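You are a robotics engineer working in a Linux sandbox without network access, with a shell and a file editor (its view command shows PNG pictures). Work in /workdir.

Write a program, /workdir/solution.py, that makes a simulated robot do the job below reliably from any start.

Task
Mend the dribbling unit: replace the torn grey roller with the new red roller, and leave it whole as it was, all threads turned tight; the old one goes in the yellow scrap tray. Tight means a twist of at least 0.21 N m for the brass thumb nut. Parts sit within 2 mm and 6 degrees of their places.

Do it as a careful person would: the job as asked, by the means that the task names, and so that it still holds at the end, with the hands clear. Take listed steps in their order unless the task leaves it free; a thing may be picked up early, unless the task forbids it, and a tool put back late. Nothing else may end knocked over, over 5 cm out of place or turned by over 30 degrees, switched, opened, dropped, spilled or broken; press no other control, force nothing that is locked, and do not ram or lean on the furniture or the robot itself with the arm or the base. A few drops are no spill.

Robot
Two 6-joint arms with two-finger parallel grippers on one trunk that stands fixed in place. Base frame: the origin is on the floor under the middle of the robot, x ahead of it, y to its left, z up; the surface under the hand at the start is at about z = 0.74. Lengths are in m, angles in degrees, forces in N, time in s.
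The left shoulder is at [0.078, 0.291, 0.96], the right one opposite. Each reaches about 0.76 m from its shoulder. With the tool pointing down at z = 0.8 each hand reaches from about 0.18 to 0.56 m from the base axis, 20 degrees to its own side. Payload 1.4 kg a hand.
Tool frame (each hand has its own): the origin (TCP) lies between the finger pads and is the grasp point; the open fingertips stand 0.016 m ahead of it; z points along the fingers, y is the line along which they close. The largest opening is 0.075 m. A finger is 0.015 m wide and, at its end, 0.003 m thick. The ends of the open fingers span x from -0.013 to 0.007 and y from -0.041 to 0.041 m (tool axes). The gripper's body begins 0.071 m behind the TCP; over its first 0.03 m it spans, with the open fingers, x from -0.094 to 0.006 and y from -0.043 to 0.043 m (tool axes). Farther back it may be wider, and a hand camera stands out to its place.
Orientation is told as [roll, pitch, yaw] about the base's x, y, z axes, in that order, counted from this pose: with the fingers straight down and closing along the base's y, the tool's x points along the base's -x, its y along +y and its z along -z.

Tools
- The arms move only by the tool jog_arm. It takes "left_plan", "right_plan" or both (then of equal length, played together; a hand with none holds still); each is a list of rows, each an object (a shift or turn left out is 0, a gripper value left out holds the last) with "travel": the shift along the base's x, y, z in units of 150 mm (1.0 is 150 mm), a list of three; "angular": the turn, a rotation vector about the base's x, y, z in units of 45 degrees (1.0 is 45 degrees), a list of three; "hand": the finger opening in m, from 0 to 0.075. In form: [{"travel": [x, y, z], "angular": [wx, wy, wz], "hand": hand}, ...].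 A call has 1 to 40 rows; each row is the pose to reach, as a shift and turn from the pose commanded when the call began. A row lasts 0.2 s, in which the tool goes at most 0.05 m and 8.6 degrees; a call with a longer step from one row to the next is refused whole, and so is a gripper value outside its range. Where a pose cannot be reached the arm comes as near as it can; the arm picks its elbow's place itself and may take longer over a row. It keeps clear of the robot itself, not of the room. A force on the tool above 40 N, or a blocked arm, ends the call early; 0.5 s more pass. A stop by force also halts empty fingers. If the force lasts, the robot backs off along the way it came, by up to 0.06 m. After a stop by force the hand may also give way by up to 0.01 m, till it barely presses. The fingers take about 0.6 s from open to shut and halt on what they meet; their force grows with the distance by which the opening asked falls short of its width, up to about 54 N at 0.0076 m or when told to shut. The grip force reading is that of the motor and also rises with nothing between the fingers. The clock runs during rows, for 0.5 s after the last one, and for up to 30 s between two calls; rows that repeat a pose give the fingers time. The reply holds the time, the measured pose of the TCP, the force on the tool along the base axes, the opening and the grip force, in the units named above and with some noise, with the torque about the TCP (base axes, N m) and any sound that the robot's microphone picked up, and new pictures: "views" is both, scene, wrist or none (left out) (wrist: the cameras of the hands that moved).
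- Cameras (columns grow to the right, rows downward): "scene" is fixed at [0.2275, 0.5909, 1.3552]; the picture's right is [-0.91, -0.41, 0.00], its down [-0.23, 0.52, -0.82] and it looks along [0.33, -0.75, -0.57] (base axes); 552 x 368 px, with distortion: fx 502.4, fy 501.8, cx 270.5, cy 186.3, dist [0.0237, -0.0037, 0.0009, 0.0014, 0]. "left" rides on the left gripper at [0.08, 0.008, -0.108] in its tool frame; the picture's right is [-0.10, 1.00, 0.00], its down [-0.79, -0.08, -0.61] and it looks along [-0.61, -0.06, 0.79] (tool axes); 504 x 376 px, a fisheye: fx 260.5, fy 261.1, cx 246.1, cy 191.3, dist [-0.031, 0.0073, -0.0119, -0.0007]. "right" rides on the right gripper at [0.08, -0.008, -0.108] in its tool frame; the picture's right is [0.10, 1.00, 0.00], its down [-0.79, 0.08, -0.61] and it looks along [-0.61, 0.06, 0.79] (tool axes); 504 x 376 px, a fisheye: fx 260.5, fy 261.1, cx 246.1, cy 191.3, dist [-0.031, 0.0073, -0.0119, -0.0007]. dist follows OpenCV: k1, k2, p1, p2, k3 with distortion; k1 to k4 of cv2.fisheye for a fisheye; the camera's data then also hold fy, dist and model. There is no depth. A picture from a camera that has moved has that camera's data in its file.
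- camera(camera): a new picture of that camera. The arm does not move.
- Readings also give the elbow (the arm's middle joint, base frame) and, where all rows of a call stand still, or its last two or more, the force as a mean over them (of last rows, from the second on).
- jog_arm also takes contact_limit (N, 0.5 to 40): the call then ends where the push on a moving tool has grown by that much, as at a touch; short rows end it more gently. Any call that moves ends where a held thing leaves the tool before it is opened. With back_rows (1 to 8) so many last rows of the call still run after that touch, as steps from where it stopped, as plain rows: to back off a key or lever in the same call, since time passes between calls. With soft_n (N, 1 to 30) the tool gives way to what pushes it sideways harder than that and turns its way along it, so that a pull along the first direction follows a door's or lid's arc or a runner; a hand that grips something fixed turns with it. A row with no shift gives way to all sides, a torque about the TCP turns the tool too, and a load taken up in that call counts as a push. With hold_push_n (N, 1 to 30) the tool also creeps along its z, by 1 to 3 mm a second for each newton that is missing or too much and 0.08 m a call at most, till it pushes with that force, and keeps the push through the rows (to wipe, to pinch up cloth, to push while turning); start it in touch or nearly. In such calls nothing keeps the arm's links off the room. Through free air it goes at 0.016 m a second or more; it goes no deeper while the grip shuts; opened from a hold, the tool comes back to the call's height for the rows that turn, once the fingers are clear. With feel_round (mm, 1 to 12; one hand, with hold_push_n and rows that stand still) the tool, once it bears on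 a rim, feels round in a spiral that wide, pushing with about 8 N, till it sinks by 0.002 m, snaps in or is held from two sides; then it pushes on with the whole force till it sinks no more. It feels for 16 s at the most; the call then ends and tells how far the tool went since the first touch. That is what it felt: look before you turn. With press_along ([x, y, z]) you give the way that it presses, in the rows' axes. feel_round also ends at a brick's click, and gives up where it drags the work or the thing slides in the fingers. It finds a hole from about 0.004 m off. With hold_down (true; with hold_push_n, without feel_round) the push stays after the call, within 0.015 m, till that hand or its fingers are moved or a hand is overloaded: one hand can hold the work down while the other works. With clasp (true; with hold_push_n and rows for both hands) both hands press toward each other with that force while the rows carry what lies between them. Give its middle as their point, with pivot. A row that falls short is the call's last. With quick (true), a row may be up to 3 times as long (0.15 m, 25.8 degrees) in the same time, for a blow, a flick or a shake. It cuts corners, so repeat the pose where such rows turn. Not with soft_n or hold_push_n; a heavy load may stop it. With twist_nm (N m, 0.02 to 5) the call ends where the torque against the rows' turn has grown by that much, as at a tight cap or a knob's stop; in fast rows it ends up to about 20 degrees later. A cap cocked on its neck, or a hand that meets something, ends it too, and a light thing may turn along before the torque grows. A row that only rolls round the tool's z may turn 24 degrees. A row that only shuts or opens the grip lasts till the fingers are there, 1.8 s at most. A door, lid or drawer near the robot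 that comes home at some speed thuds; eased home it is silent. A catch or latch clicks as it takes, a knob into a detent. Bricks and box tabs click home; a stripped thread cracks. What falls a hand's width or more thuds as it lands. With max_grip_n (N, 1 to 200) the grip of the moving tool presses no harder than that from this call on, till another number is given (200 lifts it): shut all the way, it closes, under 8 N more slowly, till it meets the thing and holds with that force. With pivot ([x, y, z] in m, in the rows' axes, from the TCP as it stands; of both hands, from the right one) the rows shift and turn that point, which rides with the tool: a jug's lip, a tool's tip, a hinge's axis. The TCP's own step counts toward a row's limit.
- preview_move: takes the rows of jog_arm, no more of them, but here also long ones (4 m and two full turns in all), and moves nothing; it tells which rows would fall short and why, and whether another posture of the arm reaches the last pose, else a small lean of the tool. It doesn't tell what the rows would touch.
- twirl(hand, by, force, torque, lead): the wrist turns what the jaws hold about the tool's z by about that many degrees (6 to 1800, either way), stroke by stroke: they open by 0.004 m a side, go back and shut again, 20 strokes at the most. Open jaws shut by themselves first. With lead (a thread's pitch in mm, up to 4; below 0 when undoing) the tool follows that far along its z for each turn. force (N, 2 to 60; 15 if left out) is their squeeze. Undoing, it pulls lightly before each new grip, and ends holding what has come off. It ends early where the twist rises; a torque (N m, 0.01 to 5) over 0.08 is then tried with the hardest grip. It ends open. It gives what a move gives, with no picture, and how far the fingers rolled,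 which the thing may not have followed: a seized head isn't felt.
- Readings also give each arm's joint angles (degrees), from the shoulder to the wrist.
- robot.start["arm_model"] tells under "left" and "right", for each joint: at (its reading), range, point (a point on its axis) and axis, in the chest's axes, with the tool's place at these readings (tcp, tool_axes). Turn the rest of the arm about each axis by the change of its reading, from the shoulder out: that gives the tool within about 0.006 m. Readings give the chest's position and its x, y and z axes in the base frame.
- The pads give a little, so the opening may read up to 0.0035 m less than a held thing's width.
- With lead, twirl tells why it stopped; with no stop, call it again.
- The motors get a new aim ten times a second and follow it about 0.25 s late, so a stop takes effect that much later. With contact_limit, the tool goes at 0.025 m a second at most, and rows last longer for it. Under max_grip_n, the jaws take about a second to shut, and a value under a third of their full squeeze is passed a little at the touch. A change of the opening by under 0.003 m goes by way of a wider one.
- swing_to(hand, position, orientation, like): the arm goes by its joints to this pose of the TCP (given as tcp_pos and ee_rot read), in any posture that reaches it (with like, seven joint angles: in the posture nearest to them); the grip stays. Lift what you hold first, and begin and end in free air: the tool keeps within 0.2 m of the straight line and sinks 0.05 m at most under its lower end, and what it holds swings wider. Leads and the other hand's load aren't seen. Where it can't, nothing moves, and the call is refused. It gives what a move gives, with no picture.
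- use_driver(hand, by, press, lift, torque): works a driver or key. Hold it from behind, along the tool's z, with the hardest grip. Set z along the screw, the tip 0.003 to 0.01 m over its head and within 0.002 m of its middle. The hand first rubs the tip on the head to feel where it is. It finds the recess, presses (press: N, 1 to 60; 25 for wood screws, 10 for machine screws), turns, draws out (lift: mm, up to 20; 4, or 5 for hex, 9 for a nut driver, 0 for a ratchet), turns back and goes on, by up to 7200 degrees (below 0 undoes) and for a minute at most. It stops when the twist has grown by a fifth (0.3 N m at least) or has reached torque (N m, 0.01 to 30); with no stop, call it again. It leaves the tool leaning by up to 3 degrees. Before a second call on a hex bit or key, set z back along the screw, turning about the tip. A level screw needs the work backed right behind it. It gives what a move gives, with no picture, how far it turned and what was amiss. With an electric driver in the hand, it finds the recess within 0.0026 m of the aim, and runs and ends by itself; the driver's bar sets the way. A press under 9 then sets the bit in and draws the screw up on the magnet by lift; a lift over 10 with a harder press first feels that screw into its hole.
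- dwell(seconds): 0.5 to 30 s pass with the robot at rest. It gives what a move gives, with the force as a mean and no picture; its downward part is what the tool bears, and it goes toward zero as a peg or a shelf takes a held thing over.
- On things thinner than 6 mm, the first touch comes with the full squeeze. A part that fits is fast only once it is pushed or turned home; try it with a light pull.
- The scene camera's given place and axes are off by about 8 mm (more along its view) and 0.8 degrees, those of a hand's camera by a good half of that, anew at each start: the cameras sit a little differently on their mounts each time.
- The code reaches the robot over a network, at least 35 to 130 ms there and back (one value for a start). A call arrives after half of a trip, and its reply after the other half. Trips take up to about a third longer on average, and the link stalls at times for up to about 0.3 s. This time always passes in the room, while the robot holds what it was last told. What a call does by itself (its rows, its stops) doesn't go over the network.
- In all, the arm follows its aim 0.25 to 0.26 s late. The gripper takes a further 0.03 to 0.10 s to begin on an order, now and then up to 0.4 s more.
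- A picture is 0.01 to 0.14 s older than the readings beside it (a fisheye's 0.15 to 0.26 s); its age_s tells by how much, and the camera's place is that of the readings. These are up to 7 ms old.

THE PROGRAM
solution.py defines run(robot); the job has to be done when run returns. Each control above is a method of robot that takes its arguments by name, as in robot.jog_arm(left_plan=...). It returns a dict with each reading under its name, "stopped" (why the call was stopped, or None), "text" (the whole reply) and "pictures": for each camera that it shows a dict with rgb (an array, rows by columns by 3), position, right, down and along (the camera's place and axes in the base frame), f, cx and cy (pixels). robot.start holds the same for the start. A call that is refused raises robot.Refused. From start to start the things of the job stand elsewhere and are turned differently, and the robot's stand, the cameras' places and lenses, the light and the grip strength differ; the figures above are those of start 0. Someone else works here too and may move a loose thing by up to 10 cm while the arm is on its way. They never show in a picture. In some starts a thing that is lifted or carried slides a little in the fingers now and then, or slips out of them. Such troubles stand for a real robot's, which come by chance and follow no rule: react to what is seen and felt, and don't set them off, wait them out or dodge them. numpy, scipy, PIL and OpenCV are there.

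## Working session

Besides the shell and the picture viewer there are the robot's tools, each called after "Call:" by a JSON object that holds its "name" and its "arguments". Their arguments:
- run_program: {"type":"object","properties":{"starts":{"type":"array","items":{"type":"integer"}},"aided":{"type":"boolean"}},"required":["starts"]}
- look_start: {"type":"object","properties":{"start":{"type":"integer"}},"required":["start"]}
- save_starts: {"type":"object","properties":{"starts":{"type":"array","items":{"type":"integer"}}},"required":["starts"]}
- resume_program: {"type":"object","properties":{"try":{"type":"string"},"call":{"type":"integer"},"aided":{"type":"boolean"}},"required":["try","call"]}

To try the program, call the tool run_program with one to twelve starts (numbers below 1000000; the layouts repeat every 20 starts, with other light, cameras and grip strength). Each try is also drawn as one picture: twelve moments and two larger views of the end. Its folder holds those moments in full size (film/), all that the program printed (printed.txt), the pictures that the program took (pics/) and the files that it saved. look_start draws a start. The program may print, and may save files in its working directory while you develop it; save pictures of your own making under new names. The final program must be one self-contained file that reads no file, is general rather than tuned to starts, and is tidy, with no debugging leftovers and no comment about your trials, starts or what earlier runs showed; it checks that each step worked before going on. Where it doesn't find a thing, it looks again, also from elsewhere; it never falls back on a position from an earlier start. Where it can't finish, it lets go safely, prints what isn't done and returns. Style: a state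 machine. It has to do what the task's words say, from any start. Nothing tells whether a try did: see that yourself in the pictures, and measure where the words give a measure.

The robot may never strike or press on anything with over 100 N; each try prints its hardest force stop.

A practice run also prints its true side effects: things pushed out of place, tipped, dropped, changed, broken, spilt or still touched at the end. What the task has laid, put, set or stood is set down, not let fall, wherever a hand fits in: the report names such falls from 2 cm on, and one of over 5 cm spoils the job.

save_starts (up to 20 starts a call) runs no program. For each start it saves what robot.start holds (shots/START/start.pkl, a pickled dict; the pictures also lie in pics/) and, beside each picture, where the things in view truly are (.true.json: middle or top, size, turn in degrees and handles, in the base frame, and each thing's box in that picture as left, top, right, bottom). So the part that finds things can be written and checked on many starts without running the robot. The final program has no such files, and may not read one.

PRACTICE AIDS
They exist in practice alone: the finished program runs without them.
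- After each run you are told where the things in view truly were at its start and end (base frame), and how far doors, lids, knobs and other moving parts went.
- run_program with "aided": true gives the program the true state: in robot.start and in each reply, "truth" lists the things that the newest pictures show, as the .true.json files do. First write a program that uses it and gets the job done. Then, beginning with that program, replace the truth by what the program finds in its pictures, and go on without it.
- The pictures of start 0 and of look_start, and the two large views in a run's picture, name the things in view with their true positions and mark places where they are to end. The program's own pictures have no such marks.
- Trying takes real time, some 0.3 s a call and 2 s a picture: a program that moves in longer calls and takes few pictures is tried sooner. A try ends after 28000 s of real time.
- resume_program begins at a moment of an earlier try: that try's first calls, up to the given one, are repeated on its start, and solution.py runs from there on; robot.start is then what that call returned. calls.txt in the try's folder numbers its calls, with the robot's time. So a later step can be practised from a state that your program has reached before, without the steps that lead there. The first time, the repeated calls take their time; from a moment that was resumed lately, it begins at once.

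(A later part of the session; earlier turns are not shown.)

```bash
cd /workdir; ls; wc -l src/*.py; cat dev/mk.sh; cat dev/rep.sh
```

```text
ckpt
dev
pics
runs
shots
solution.py
src
src_old1
src_old2
src_old3
src_old4
start0
v
  107 src/a_geo.py
  149 src/b_model.py
  191 src/c_parts.py
  219 src/d_vis.py
  244 src/e_arm.py
  163 src/f_find.py
  251 src/g_bench.py
  270 src/h_carry.py
  286 src/i_job.py
 1880 total
#!/bin/bash
cd /workdir; cat src/[a-z]_*.py > solution.py
for f in "$@"; do cat dev/$f >> solution.py; done
python3 -c "import ast;ast.parse(open('/workdir/solution.py').read())"
#!/bin/bash
for d in "$@"; do echo "#### $d"; grep -E "====>|Trying|DROP|examine|   !|Traceback|Error|Not done|Letting|wring|The new" /workdir/runs/$d/printed.txt | cut -c1-${W:-210}; done
```

```bash
cd /workdir; cat src/a_geo.py src/b_model.py src/c_parts.py
```

```text
"""Mend the dribbling unit: swap the torn grey roller for the new red one.

The wrist cameras fit edge models of the unit and its parts to every picture, which gives the
hand's true place whatever the joint readings say. A state machine takes the unit apart, swaps
the roller, puts the unit together again and checks each step by sight or by touch.
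"""
import itertools
from collections import Counter
from dataclasses import dataclass, replace
from enum import Enum
from functools import cache

import cv2
import numpy as np
from scipy import ndimage
from scipy.spatial import ConvexHull
from scipy.spatial.transform import Rotation

MM = 0.001
TABLE_Z = 0.74
X, Y, Z = np.eye(3)
FINGERS_DOWN = np.diag([-1.0, 1.0, -1.0])


# ---------------------------------------------------------------------------------- geometry

def vec(*millimetres):
    return np.array(millimetres, float) * MM


def norm(v):
    return float(np.linalg.norm(v))


def unit_vector(v):
    return v / (np.linalg.norm(v, axis=-1, keepdims=True) + 1e-12)


def wrap(degrees):
    return (degrees + 180) % 360 - 180


def turn(rotvec):
    return cv2.Rodrigues(np.array(rotvec, float))[0]


def rotvec_of(matrices):
    return Rotation.from_matrix(matrices.reshape(-1, 3, 3)).as_rotvec().reshape(matrices.shape[:-1])


def pose(position=(0, 0, 0), rotation=np.eye(3)):
    result = np.eye(4)
    result[:3, :3], result[:3, 3] = rotation, position
    return result


def inverse(frame):
    return pose(-frame[:3, :3].T @ frame[:3, 3], frame[:3, :3].T)


def apply(frame, points):
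    return points @ frame[:3, :3].T + frame[:3, 3]


def upright(position, yaw=0.0):
    return pose(position, turn(Z * np.radians(yaw)))


def yaw_of(frame):
    return float(np.degrees(np.arctan2(-frame[0, 1], frame[1, 1])))


def shifted(frame, shift):
    return pose(frame[:3, 3] + shift, frame[:3, :3])


def nudged(frame, twist, about=None):
    """The frame turned by twist[3:] about a point (its origin by default), then shifted."""
    about = frame[:3, 3] if about is None else about
    rotation = turn(twist[3:])
    return pose(about + twist[:3] + rotation @ (frame[:3, 3] - about), rotation @ frame[:3, :3])


def difference(goal, frame):
    """The twist by which nudged() takes the frame to the goal."""
    rotation = goal[..., :3, :3] @ frame[..., :3, :3].swapaxes(-1, -2)
    return np.concatenate([(goal - frame)[..., :3, 3], rotvec_of(rotation)], axis=-1)


def gap(first, second):
    """One length for how far two poses lie apart; a radian counts as 0.1 m."""
    return norm(difference(first, second) * [1, 1, 1, 0.1, 0.1, 0.1])


def spun(axis, degrees):
    return pose(rotation=turn(axis * np.radians(degrees)))


def tilt_of(frame):
    return float(np.degrees(np.arccos(np.clip(frame[2, 2], -1, 1))))


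def tool_at(point, yaw, lean, pinch=np.zeros(3)):
    """The tool with the given point of it at a place, leaning forward from fingers down."""
    axes = turn(Z * np.radians(yaw)) @ turn(-Y * np.radians(lean)) @ FINGERS_DOWN
    return pose(point - axes @ pinch, axes)


# ------------------------------------------------------------------------------ shape models

NOTHING, STEEL, DARK, GREY, BLUE, BRASS, RED, WHITE, HOLE, FINGER = range(10)
EDGE_STEP = 1.5 * MM


class Solid:
    """A convex body bounded by planes and, if it is a cylinder, by its round wall."""

    def __init__(self, planes, colour, ridges=(), axis=None, centre=None, radius=None, span=None):
        self.planes, self.colour, self.ridges = np.array(planes, float), colour, ridges
        self.axis, self.centre, self.radius, self.span = axis, centre, radius, span

    def radial(self, vectors):
        return vectors - (vectors @ self.axis)[..., None] * self.axis

    def distance(self, points):
        """How far the points lie outside the body, at the least."""
        outside = (points @ self.planes[:, :3].T + self.planes[:, 3]).max(axis=1)
        if self.axis is None:
            return outside
        return np.maximum(outside, np.linalg.norm(self.radial(points - self.centre), axis=1) - self.radius)

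    def hit(self, eye, rays):
        """How far each ray goes before it enters the body; infinite if it misses."""
        slope = rays @ self.planes[:, :3].T
        reach = -(self.planes[:, :3] @ eye + self.planes[:, 3]) / np.where(slope == 0, 1e-12, slope)
        enter = np.where(slope < 0, reach, -np.inf).max(axis=1)
        leave = np.where(slope >= 0, reach, np.inf).min(axis=1)
        if self.axis is not None:
            start, across = self.radial(eye - self.centre), self.radial(rays)
            a, b = (across ** 2).sum(axis=1) + 1e-12, across @ start
            square = b * b - a * (start @ start - self.radius ** 2)
            root = np.sqrt(np.maximum(square, 0))
            enter = np.where(square > 0, np.maximum(enter, (-b - root) / a), np.inf)
            leave = np.minimum(leave, (-b + root) / a)
        return np.where((enter < leave) & (enter > 0), enter, np.inf)

    def edges(self):
        """Points on the edges, with the outward normals of the two faces that meet there."""
        if self.axis is not None:
            first = np.roll(self.axis, 1)
            angles = np.linspace(0, 2 * np.pi, max(12, int(6.3 * self.radius / EDGE_STEP)), False)
            out = np.outer(np.cos(angles), first) + np.outer(np.sin(angles), np.cross(self.axis, first))
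            for end, sign in zip(self.span, (-1, 1)):
                yield (self.centre + end * self.axis + self.radius * out, out,
                       np.tile(sign * self.axis, (len(out), 1)))
        for start, end, first, second in self.ridges:
            points = points_along(start, end)
            yield points, np.tile(first, (len(points), 1)), np.tile(second, (len(points), 1))

    def outline(self, eye):
        """The two lines along which a cylinder's wall turns out of sight."""
        toward = self.radial(eye - self.centre)
        cosine = min(self.radius / norm(toward), 1.0)
        toward = unit_vector(toward)
        for sign in (-1, 1):
            out = cosine * toward + sign * np.sqrt(1 - cosine ** 2) * np.cross(self.axis, toward)
            yield points_along(*(self.centre + self.radius * out + end * self.axis for end in self.span))


def points_along(start, end):
    count = max(1, int(norm(end - start) / EDGE_STEP - 0.37))
    return start + np.outer((np.arange(count) + 1) / (count + 1), end - start)


def hull(colour, corners):
    corners = np.array(corners, float) * MM
    skin, faces = ConvexHull(corners), {}
    for triangle, plane in zip(skin.simplices, skin.equations):
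        for pair in itertools.combinations(sorted(triangle), 2):
            faces.setdefault(pair, []).append(plane[:3])
    ridges = [(corners[i], corners[j], first, second)
              for (i, j), (first, second) in sorted(faces.items()) if first @ second < 0.9]
    return Solid(np.unique(skin.equations.round(9), axis=0), colour, ridges)


def box(colour, xs, ys, zs):
    return hull(colour, list(itertools.product(xs, ys, zs)))


def cylinder(colour, axis, centre, radius, span):
    span = np.sort(span) * MM
    planes = [np.r_[-axis, span[0]], np.r_[axis, -span[1]]]
    return Solid(planes, colour, (), axis, vec(*centre), radius * MM, span)


class Shape:
    """A rigid thing made of solids; the blinds only hide what lies behind them."""

    def __init__(self, solids, blinds=()):
        self.solids, self.bodies = list(solids), list(solids) + list(blinds)
        points, tangents = [np.zeros((0, 3))], [np.zeros((0, 3))]
        for solid in self.solids:
            for spots, first, second in solid.edges():
                corner, left, right = (self.colour_at(spots + 0.3 * MM * way)
                                       for way in (first + second, first - second, second - first))
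                flush = (corner == NOTHING) & ((left == solid.colour) | (right == solid.colour))
                buried = (left != NOTHING) & (right != NOTHING)
                crease = (corner == solid.colour) & ~buried
                keep = ~(flush | buried | crease)
                points.append(spots[keep])
                tangents.append(unit_vector(np.cross(first, second))[keep])
        self.points, self.tangents = np.vstack(points), np.vstack(tangents)
        self.middle, self.extent = (self.points.min(axis=0) + self.points.max(axis=0)) / 2, np.ptp(self.points, axis=0) / 2

    def colour_at(self, points):
        colours = np.full(len(points), NOTHING)
        for solid in self.solids:
            colours[solid.distance(points) <= 0] = solid.colour
        return colours

    def distance(self, points):
        """How far the points lie outside the shape; far ones are measured from the box round it."""
        distances = np.linalg.norm(np.maximum(np.abs(points - self.middle) - self.extent, 0), axis=1)
        near = distances < 30 * MM
        if near.any():
            distances[near] = np.min([solid.distance(points[near]) for solid in self.bodies], axis=0)
        return distances

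    def edge_points(self, eye):
        points, tangents = [self.points], [self.tangents]
        for solid in self.solids:
            if solid.axis is not None:
                for line in solid.outline(eye):
                    points.append(line)
                    tangents.append(np.tile(solid.axis, (len(line), 1)))
        return np.vstack(points), np.vstack(tangents)


def cast(scene, rays):
    """Distance and colour of what each ray from the camera meets first."""
    depth, colours = np.full(len(rays), np.inf), np.full(len(rays), NOTHING)
    for shape, frame in scene:
        eye, local = inverse(frame)[:3, 3], rays @ frame[:3, :3]
        for solid in shape.bodies:
            reach = solid.hit(eye, local)
            nearer = reach < depth
            depth[nearer], colours[nearer] = reach[nearer], solid.colour
    return depth, colours


def placed(pieces, frame):
    return [(shape, frame @ seat) for shape, seat in pieces]


def distance_to(scene, points):
    return np.min([shape.distance(apply(inverse(frame), points)) for shape, frame in scene], axis=0)


# ------------------------------------------------------------------------------------- parts

# The unit's frame lies on the table under the middle of its plate: y runs along the roller away
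# from the gear, x from the roller toward the studs. Sizes in the shapes are in millimetres.
SIDES = (-1, 1)
ROLLER_SEAT, BRIDGE_SEAT = pose(vec(-14, 0, 38)), pose(vec(17, 0, 46))
NUT_SEATS = {side: pose(vec(17, 52 * side, 56)) for side in SIDES}


def cheek(side):
    across = (47 * side, 59 * side)
    return [box(STEEL, (-30, -22.6), across, (7, 45.7)), box(STEEL, (-5.4, 30), across, (7, 45.7)),
            box(STEEL, (-26, 0), across, (7, 29.5)), box(STEEL, (-26, 0), (56 * side, 59 * side), (20, 45.7)),
            cylinder(WHITE, Z, (17, 52 * side, 0), 2.9, (44, 70.8))]


def roller(colour):
    return Shape([cylinder(colour, Y, (0, 0, 0), 12.7, (-34.3, 34.3)), cylinder(WHITE, Y, (0, 0, 0), 13, (-44, -37.7)),
                  cylinder(WHITE, Y, (0, 0, 0), 1.8, (-50, 50))]
                 + [cylinder(STEEL, Y, (0, 0, 0), 7.7, (48.8 * side, 54.2 * side)) for side in SIDES])


def tray_walls(side):
    corners = [(flare, wall, end, z) for flare, z in ((0, 0), (4, 35)) for wall in (0, 3) for end in SIDES]
    return [hull(BRASS, [(side * (56 + flare - wall), end * (81 + flare), z) for flare, wall, end, z in corners]),
            hull(BRASS, [(end * (56 + flare), side * (81 + flare - wall), z) for flare, wall, end, z in corners])]


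RIG = Shape(
    [box(DARK, (-48, 48), (-85, 85), (0, 7)), box(BRASS, (-1, 12), (-35, -22), (6, 32.5))] + cheek(-1) + cheek(1)
    + [cylinder(WHITE, Z, (41 * end, 78 * side, 0), 1.9, (6, 7.8)) for end in SIDES for side in SIDES],
    [cylinder(STEEL, Y, (5, 0, 24), 8, (-46, 6)), box(DARK, (-20, -8), (39, 47), (7, 28))])
BRIDGE = Shape(
    [box(BLUE, (-12, 12), (-60, 60), (0, 9.7)), box(BLUE, (-7.5, 7.5), (-25.5, 25.5), (9, 21.4))]
    + [box(BLUE, (-43.8, -11), (46.2 * side, 60 * side), (0, 9.7)) for side in SIDES]
    + [cylinder(HOLE, Z, (0, 52 * side, 0), 3.3, (5, 10.05)) for side in SIDES])
NUT = Shape([cylinder(BRASS, Z, (0, 0, 0), 13.75, (5.5, 14.2)), cylinder(BRASS, Z, (0, 0, 0), 6.5, (0, 6)),
             cylinder(HOLE, Z, (0, 0, 0), 2.9, (-0.35, 14.55))])
OLD_ROLLER, NEW_ROLLER = roller(GREY), roller(RED)
TRAY = Shape([box(BRASS, (-56, 56), (-81, 81), (0, 4))] + [wall for side in SIDES for wall in tray_walls(side)])
WHOLE_UNIT = ([(RIG, np.eye(4)), (BRIDGE, BRIDGE_SEAT), (OLD_ROLLER, ROLLER_SEAT)]
              + [(NUT, seat) for seat in NUT_SEATS.values()])

FINGER_TIP = [(6.3, 0, 16), (6.3, 2.9, 16), (-3.7, 0, 16), (-3.7, 2.9, 16)]
FINGER_NECK = [(6, 0, 3.4), (6, 5.4, 3.4), (-15, 0, 3.4), (-15, 2.9, 3.4)]
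FINGER_WAIST = [(7, 0, -34), (7, 18, -34), (-55, 0, -34), (-55, 9, -34)]
FINGER_ROOT = [(8, 0, -48), (8, 25, -48), (-94, 0, -47), (-94, 26, -47)]
FINGER_BLIND = [(7, 0, -70), (7, 38, -58), (-62, 0, -70), (-40, 35, -60)]


def fingers(opening):
    def pair(corners):
        return [hull(FINGER, [(x, side * (y + opening / MM / 2), z) for x, y, z in corners]) for side in SIDES]
    return Shape(pair(FINGER_TIP + FINGER_NECK),
                 pair(FINGER_NECK + FINGER_BLIND) + [box(FINGER, (-90, 12), (-70, 70), (-100, -58))])


@cache
def hand_spheres(opening):
    """Centres and radii of balls that stand for the hand, and which of them are the fingertips."""
    sections = np.array([FINGER_TIP, FINGER_NECK, FINGER_WAIST, FINGER_ROOT], float)
    sections = np.concatenate([sections, (sections[:, :2] + sections[:, 2:]) / 2], axis=1)
    finger = np.vstack([sections[3:].reshape(-1, 3)] + [np.linspace(lower, upper, count, False).reshape(-1, 3)
                                                        for lower, upper, count in zip(sections, sections[1:], (2, 5, 2))])
    finger[:, 1] += opening / MM / 2
    body = list(itertools.product((-94, -60, -25, 6), (-43, -15, 15, 43), (-62, -101)))
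    wrist = [(85 * np.cos(angle) - 44, 85 * np.sin(angle), -136) for angle in np.radians(range(0, 360, 45))]
    centres = np.vstack([finger, finger * [1, -1, 1], body, wrist, [(89, 0, -120)]])
    return centres * MM, np.r_[np.zeros(len(centres) - 1), 19] * MM, centres[:, 2] > -35


@dataclass(frozen=True, eq=False)
class Grasp:
    """A pose of the tool on a part, with the part's width there."""
    tool: np.ndarray
    width: float
    cost: float = 0.0
    spare: float = 16 * MM   # by which the fingers open wider as they come
    slant: float = 0.0       # of their way there, from straight down (0) to along the fingers (1)

    @property
    def opening(self):
        return round(self.width + self.spare, 4)

    def way_out(self, frame):
        return unit_vector((1 - self.slant) * Z - self.slant * frame[:3, :3] @ self.tool[:3, 2])


def pinching(point, width, yaw, lean, depth=5, cost=0):
    """A grasp with the fingertips some millimetres past a point of the part."""
    return Grasp(tool_at(vec(*point), yaw, lean, vec(0.5, 0, 16 - depth)), width * MM, cost)


def on_nut(yaw, lean=30, **options):
    return pinching((0, 0, 9.5), 27.5, yaw, lean, **options)


def on_boss(yaw, lean, **options):
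    return pinching((0, 0, 18.5), 51, yaw, lean, **options)


def on_roller(yaw, lean, along, depth=7.5, cost=0):
    return pinching((0, along, 0), 25.4, yaw, lean, depth, cost)


def in_tight_places(grasps):
    return [replace(grasp, spare=spare * MM, slant=slant, cost=grasp.cost + extra + slant)
            for grasp in grasps for spare, extra in ((16, 0), (9, 4)) for slant in (0, 0.5, 1)]


def attitudes(pitches, rolls):
    return [spun(Z, yaw) @ spun(X, pitch) @ spun(Y, roll) for yaw in range(0, 360, 20) for pitch in pitches for roll in rolls]


@dataclass(frozen=True, eq=False)
class Kind:
    """What a kind of thing looks like and how it is handled."""
    shape: Shape
    colour: int
    length: float            # of its coloured patch, seen from above
    top: float               # height of that patch when it lies on the table
    rest: float = 0.0        # height of its frame when it lies on the table
    play: float = 0.0        # by which it may show off its seat and still be in it
    thread: float = 0.0      # by which it sinks in its seat as it is screwed on
    hovers: tuple = ()       # heights over its seat at which the hand stops to look
    grasps: tuple = ()       # for when it sits in the unit or on the table
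    rescues: tuple = ()      # more grasps, for when it has fallen
    turns: tuple = ()        # turns that leave it the same
    axis: tuple = None       # about which it is round
    twins: tuple = ()        # moves after which it looks much the same
    tumbles: tuple = ()      # attitudes in which to look for it when it has fallen
    yaws: tuple = ()         # at which it is laid aside
    stands: tuple = ((0,),)  # groups of rolls at which it can be set down, the best first


NUT_KIND = Kind(
    NUT, BRASS, 30 * MM, 11 * MM, play=2.5 * MM, thread=6 * MM, hovers=vec(29, 20, 13),
    grasps=[on_nut(0), on_nut(0, 15, cost=4)],
    rescues=in_tight_places([on_nut(0, lean, depth=depth, cost=5 - depth) for lean in range(0, 360, 10) for depth in (5, 2)]
                            + [pinching((0, 0, 1), 13, 0, lean, 2, 6) for lean in range(150, 211, 15)]),
    turns=[spun(Z, degrees) for degrees in range(0, 360, 30)], axis=Z, twins=[pose(vec(0, 0, 19.7)) @ spun(Y, 180)],
    tumbles=attitudes([0], range(0, 181, 30)), yaws=[0],
    stands=[(0,), (-10, 10), (-20, 20), (-90, 90, -80, 80, -100, 100), (180, -165, 165)])
BRIDGE_KIND = Kind(
    BRIDGE, BLUE, 120 * MM, 10 * MM, play=2.5 * MM, hovers=vec(45, 36, 29),
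    grasps=[on_boss(yaw, lean, cost=cost) for yaw in (0, 180) for lean, cost in ((30, 0), (18, 3), (0, 6))],
    rescues=in_tight_places(
        [on_boss(yaw, lean) for yaw in (0, 180) for lean in range(-110, 111, 10)]
        + [pinching((0, 0, 4.85), 24, yaw, lean, 2, 3) for yaw in (-90, 90) for lean in range(0, 360, 20)]
        + [pinching((-34, 53.1 * side, 4.85), 13.8, yaw, lean, 3, 5)
           for side in SIDES for yaw in (0, 180) for lean in range(0, 360, 10)]),
    turns=[np.eye(4)], tumbles=attitudes([0, -25, 25], [0, -30, 30, -60, 60, -90, 90, 120, 195]),
    yaws=(0, -30, 30, -60, 60), stands=[(0,), (-10, 10), (-20, 20), (35, 45), (90, 111), (122,), (198,)])
OLD_KIND = Kind(
    OLD_ROLLER, GREY, 72 * MM, 15 * MM, 13 * MM, play=3.5 * MM, hovers=vec(45, 30, 20),
    grasps=[on_roller(yaw, *style) for yaw in (-90, 90) for style in
            ((25, 16, 7.5, 0), (33, 16, 7.5, 1), (14, 16, 7.5, 2), (2, 16, 7.5, 4), (-15, 16, 7.5, 6),
             (25, -16, 7.5, 3), (35, -22, 7.5, 5), (20, 18, 4.5, 5), (20, -18, 4.5, 6))],
    rescues=in_tight_places([on_roller(yaw, lean, along, depth, 7.5 - depth) for yaw in (-90, 90)
                             for lean in range(-60, 76, 15) for along in (-26, 0, 26) for depth in (7.5, 3.5)]),
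    turns=[spun(Y, degrees) for degrees in (0, -17, 17)], axis=Y, twins=[spun(Z, 180)],
    tumbles=attitudes([0, -20, 20, -40, 40], [0]), yaws=range(0, 360, 30))
NEW_KIND = replace(OLD_KIND, shape=NEW_ROLLER, colour=RED)
TRAY_KIND = Kind(TRAY, BRASS, 180 * MM, 20 * MM)
UNIT_KIND = replace(BRIDGE_KIND, top=56 * MM)


class Part:
    """A loose thing: where it is or was last known to be, and whether that is its seat in the unit."""

    def __init__(self, name, kind, seat=None):
        self.name, self.kind, self.seat = name, kind, seat
        self.frame, self.lost, self.seated, self.tight = None, True, False, False

    def lose(self):
        self.lost, self.seated, self.tight = True, False, False

    def lies_at(self, frame):
        """Takes a pose found by sight; a round part is spun so that it is gripped from the sides."""
        if self.kind.axis is not None and tilt_of(frame) > 1:
            axis, up = self.kind.axis, frame[2, :3]
            first = np.roll(axis, 1)
            frame = frame @ pose(rotation=turn(axis * np.arctan2(up @ np.cross(axis, first), up @ first)))
        self.frame, self.lost = frame, False

    @property
    def on_table(self):
        heights = apply(self.frame, self.kind.shape.points)[:, 2] - TABLE_Z
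        return heights.min() < 5 * MM and heights.max() < 35 * MM
```

```bash
cd /workdir; cat src/e_arm.py
```

```text
# -------------------------------------------------------------------------------------- arms

ROW_SHIFT, ROW_TURN = 0.15, np.radians(45)
JOINTS = [0, 1, 3, 4, 5, 6]
FRICTION = np.radians([0.05, 0.25, 0.2, 0.5, 0.45, 0.45])
LAG_ROWS = np.array([0, 0, 0, 0.44, 0.44, 0.44])
LARGEST_LAG = np.r_[vec(4, 4, 4), np.radians([2, 2, 2])]
JOINT_STEP = np.radians([7, 6, 8, 6, 9, 13])
ELBOW_UP = np.radians([0, 45, 75, 45, 90, 0])
BODY_FRONT = 0.2


class Trouble(Exception):
    """A step did not work; the text says what."""


class Stopped(Trouble):
    """The robot ended a move early."""


class Linkage:
    """One arm's joints, from the robot's model, with offsets to their readings. It takes stacks of poses too."""

    def __init__(self, model, chest, offsets=0.0):
        self.zero = np.radians(model["at"])[JOINTS] - offsets
        self.limits = np.radians(model["range"])[JOINTS].T
        self.tool = chest @ pose(model["tcp"], Rotation.from_matrix(np.array(model["tool_axes"]).T).as_matrix())
        points = apply(chest, np.array(model["point"])[JOINTS])
        axes = unit_vector(np.array(model["axis"])[JOINTS] @ chest[:3, :3].T)
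        self.lines = np.stack([np.c_[axes, np.zeros(6)], np.c_[points, np.ones(6)]], axis=2)
        self.spins = np.zeros((6, 4, 4))
        self.spins[:, :3, :3], self.spins[:, :3, 3] = np.cross(np.eye(3), axes[:, None]), np.cross(points, axes)

    def forward(self, angles):
        """The tool's pose, and its twist for each joint's turn."""
        angles = (angles - self.zero)[..., None, None]
        links = np.eye(4) + np.sin(angles) * self.spins + (1 - np.cos(angles)) * (self.spins @ self.spins)
        for joint in range(1, 6):
            links[..., joint, :, :] = links[..., joint - 1, :, :] @ links[..., joint, :, :]
        tool, (axes, points) = links[..., 5, :, :] @ self.tool, np.moveaxis((links @ self.lines)[..., :3, :], -1, 0)
        return tool, np.concatenate([np.cross(axes, tool[..., None, :3, 3] - points), axes], axis=-1).swapaxes(-1, -2)

    def solve(self, goals, angles=ELBOW_UP):
        """Joint angles for poses; not a number where a pose is out of reach."""
        scale = np.array([1, 1, 1, 0.2, 0.2, 0.2])[:, None]
        for _ in range(20):
            tools, rates = self.forward(angles)
            errors, rates = scale * difference(goals, tools)[..., None], scale * rates
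            reached = np.linalg.norm(errors, axis=-2) < 0.02 * MM
            if reached.all():
                break
            steps = np.linalg.solve(rates.swapaxes(-1, -2) @ rates + 1e-5 * np.eye(6), rates.swapaxes(-1, -2) @ errors)[..., 0]
            angles = np.clip(angles + steps / np.maximum(1, 2 * np.abs(steps).max(axis=-1, keepdims=True)), *self.limits)
            angles[..., 2] = np.maximum(angles[..., 2], np.radians(16))
        return np.where(reached, angles, np.nan)

    def ease(self, angles):
        """Degrees by which the joints stay clear of their ends and of a stretched elbow."""
        room = np.minimum(angles - self.limits[0], self.limits[1] - angles).min(axis=-1)
        return np.nan_to_num(np.degrees(np.minimum(room, angles[..., 2] - np.radians(30))), nan=-90.0)


def drift_rates(frame):
    """The twists of a frame when all the room shifts along x, y, z or turns about z."""
    return np.c_[np.eye(6)[:, :3], np.r_[np.cross(Z, frame[:3, 3] - 0.5 * X), Z]]


class Hand:
    """One arm with its gripper and camera. Poses are true ones unless named read or aim."""

    def __init__(self, robot, name):
        self.robot, self.name, self.side = robot, name, 1 if name == "left" else -1
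        start = robot.start
        self.model = start["arm_model"][name], pose(start["chest position"], np.array(start["chest axes"]).T)
        self.nominal = self.linkage = Linkage(*self.model)
        self.sightings, self.residuals, self.drift = [], [], np.zeros(4)
        self.note(start)
        self.aim, self.target, self.lead = self.read, self.angles, np.zeros(6)
        self.mount = inverse(self.read) @ View(start["pictures"][name]).camera

    def note(self, reply):
        def get(key):
            return np.array(reply[f"{self.name}_{key}"])
        axes = Rotation.from_euler("xyz", get("ee_rot"), degrees=True).as_matrix() @ FINGERS_DOWN
        self.reply, self.read = reply, pose(get("tcp_pos"), axes)
        rounded = np.radians(get("joint angles"))[JOINTS]
        exact = self.nominal.solve(self.read, rounded)
        self.angles = rounded if np.isnan(exact).any() else exact
        self.force, self.torque, self.opening = get("ft_force"), get("torque"), float(get("opening"))

    def learn(self, true_pose):
        """Takes in a pose found by sight: joint offsets explain what they can, the rest is kept."""
        self.sightings = [(angles, seen) for angles, seen in self.sightings if gap(seen, true_pose) > 0.025]
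        self.sightings.append((self.angles, true_pose))
        weights = np.array([1, 1, 1, 0.2, 0.2, 0.2]) / (1.5 * MM)
        rates, errors = [np.diag(1 / np.r_[[0.03] * 6, 0.015, 0.015, 0.003, 0.04])], [np.zeros(10)]
        for angles, seen in self.sightings:
            tool, joint_rates = self.nominal.forward(angles)
            rates.append(np.c_[joint_rates, drift_rates(tool)] * weights[:, None])
            errors.append(difference(seen, tool) * weights)
        solution = np.linalg.lstsq(np.vstack(rates), np.hstack(errors), rcond=None)[0]
        self.linkage, self.drift = Linkage(*self.model, solution[:6]), solution[6:]
        tools = [self.linkage.forward(angles)[0] for angles, _ in self.sightings]
        self.residuals = [difference(seen, tool) - drift_rates(tool) @ self.drift
                          for (_, seen), tool in zip(self.sightings, tools)]
        self.sighted = np.array(tools)

    def gaps_to_sightings(self, frame):
        apart = self.sighted - frame
        return np.sqrt((apart[:, :3, 3] ** 2).sum(axis=1) + 0.005 * (apart[:, :3, :3] ** 2).sum(axis=(1, 2)))

    def error_at(self, frame):
        """How the true pose differs from the linkage's, as seen in the poses most like this."""
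        if not self.sightings:
            return np.zeros(6)
        weights = (self.gaps_to_sightings(frame) + 0.015) ** -4
        return drift_rates(frame) @ self.drift + weights @ np.array(self.residuals) / weights.sum()

    def pose_at(self, angles):
        tool = self.linkage.forward(angles)[0]
        return nudged(tool, self.error_at(tool))

    @property
    def pose(self):
        return self.pose_at(self.angles)

    @property
    def goal(self):
        return self.pose_at(self.target)

    def joints(self, goal, near=ELBOW_UP):
        rough = nudged(goal, -self.error_at(goal))
        angles = self.linkage.solve(nudged(goal, -self.error_at(rough)), near)
        return None if np.isnan(angles).any() else angles

    def ease(self, goals):
        """How much at ease the joints are in each of some poses, and the hand clear of the robot's body."""
        goals = nudged(np.eye(4), -drift_rates(np.eye(4)) @ self.drift) @ np.asarray(goals)
        ahead = goals[..., 0, 3] - 0.05 * goals[..., 0, 2] - BODY_FRONT
        return np.minimum(self.linkage.ease(self.linkage.solve(goals)), ahead / (2 * MM))

    def chain(self, path, start=None):
        """Joint angles along closely spaced poses."""
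        chain = [self.target if start is None else start]
        for goal in path:
            chain.append(self.joints(goal, chain[-1]))
            if chain[-1] is None:
                raise Trouble(f"the {self.name} hand cannot reach {goal[:3, 3].round(3)}")
        return chain

    def line(self, goal, start=None):
        """Joint angles on the straight way to a goal, the tool turning as the joints would."""
        start = self.target if start is None else start
        end = self.joints(goal)
        if end is None:
            raise Trouble(f"the {self.name} hand cannot reach {goal[:3, 3].round(3)}")
        origin, count = self.pose_at(start)[:3, 3], int(np.abs(end - start).max() / 0.08) + 1
        chain = [start]
        for share in np.arange(1, count) / count:
            swung = start + share * (end - start)
            straight = self.joints(pose(origin + share * (goal[:3, 3] - origin), self.pose_at(swung)[:3, :3]), swung)
            chain.append(swung if straight is None else straight)
        return chain + [end]

    def rows(self, chain, step=0.03, pace=1.0):
        """A chain of joint angles cut into rows, with neither the tool nor a joint too fast."""
        places = self.linkage.forward(np.array(chain))[0][:, :3, 3]
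        costs = np.maximum((np.abs(np.diff(chain, axis=0)) / JOINT_STEP).max(axis=1) / pace,
                           np.linalg.norm(np.diff(places, axis=0), axis=1) / step)
        done = np.r_[0, np.cumsum(costs + 1e-6)]
        marks = np.linspace(0, done[-1], int(np.ceil(done[-1])) + 1)[1:]
        return list(np.array([np.interp(marks, done, column) for column in np.transpose(chain)]).T)

    def play(self, rows, opening=None, **options):
        """Sends rows of joint angles, each led by the joints' friction and lag."""
        while len(rows) > 39:
            self.play(rows[:39], opening, **options)
            rows = rows[39:]
        rows = [self.target] + list(rows)
        if norm(rows[-1] - rows[-2]) > 1e-6:
            rows.append(rows[-1])
        aim, lead, plan = self.aim, self.lead, []
        for before, angles in zip(rows, rows[1:]):
            lead = np.clip(lead + 1.5 * (angles - before), -FRICTION, FRICTION)
            last, aim = aim, self.nominal.forward(angles + lead + LAG_ROWS * (angles - before))[0]
            twist, step = difference(aim, self.aim), difference(aim, last)
            plan.append({"travel": (twist[:3] / ROW_SHIFT).tolist(), "angular": (twist[3:] / ROW_TURN).tolist()})
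            if opening is not None:
                plan[-1]["hand"] = float(opening)
            if norm(step[:3]) > 0.048 or norm(step[3:]) > np.radians(8.4):
                options["quick"] = True
        self.note(self.robot.jog_arm(**{f"{self.name}_plan": plan}, **options))
        self.aim, self.target, self.lead = aim, rows[-1], lead
        stop = self.reply["stopped"]
        short = next((key for key in self.reply if key.startswith(f"{self.name} hand")), None)
        if stop or short:
            missed = gap(self.read, aim) > 10 * MM
            self.rest()
            if stop or missed:
                raise Stopped(stop or short)

    def rest(self):
        """Commands the pose that the hand is in, after a call that has moved the command itself."""
        self.aim, self.target, self.lead = self.read, self.angles, np.zeros(6)
        position, orientation, like = (self.reply[f"{self.name}_{key}"] for key in ("tcp_pos", "ee_rot", "joint angles"))
        try:
            self.note(self.robot.swing_to(hand=self.name, position=position, orientation=orientation, like=like))
        except self.robot.Refused:
            pass

    def move(self, goal, step=0.03, opening=None):
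        self.play(self.rows(self.line(goal), step), opening)

    def creep(self, goal):
        """A slow move that aims off by as much as the hand trails its aim now."""
        self.move(nudged(goal, np.clip(difference(self.goal, self.pose), -LARGEST_LAG, LARGEST_LAG)), 0.006)

    def rise(self, height):
        self.move(shifted(self.goal, Z * height), 0.008)

    def grip(self, opening):
        self.play([self.target] * 2, opening)

    def press(self, rows, **options):
        """Lets the hand sink till it bears lightly, about 2 mm a row."""
        self.note(self.robot.jog_arm(**{f"{self.name}_plan": [{"travel": [0, 0, 0]}] * rows},
                                     hold_push_n=3, press_along=[0, 0, -1], **options))

    def look(self):
        self.note(self.robot.dwell(seconds=0.5))
        view = View(self.robot.camera(camera=self.name)["pictures"][self.name])
        view.camera = self.pose @ self.mount
        return view

    def own(self):
        return [(fingers(self.opening), self.pose)]

    def calibrate(self, view):
        """Finds where the camera truly sits, from the fingertips in its picture."""
        tool = self.pose
        fit = Fit(view, self.own(), [], freedom((4, 4, 4), (0.1, 0.1, 0.1), tool), view.camera[:3, 3], (24, 12, 6, 3, 3))
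        if fit.match > 0.6:
            self.mount = inverse(fit.motion @ tool) @ view.camera
        return fit.match > 0.6
```

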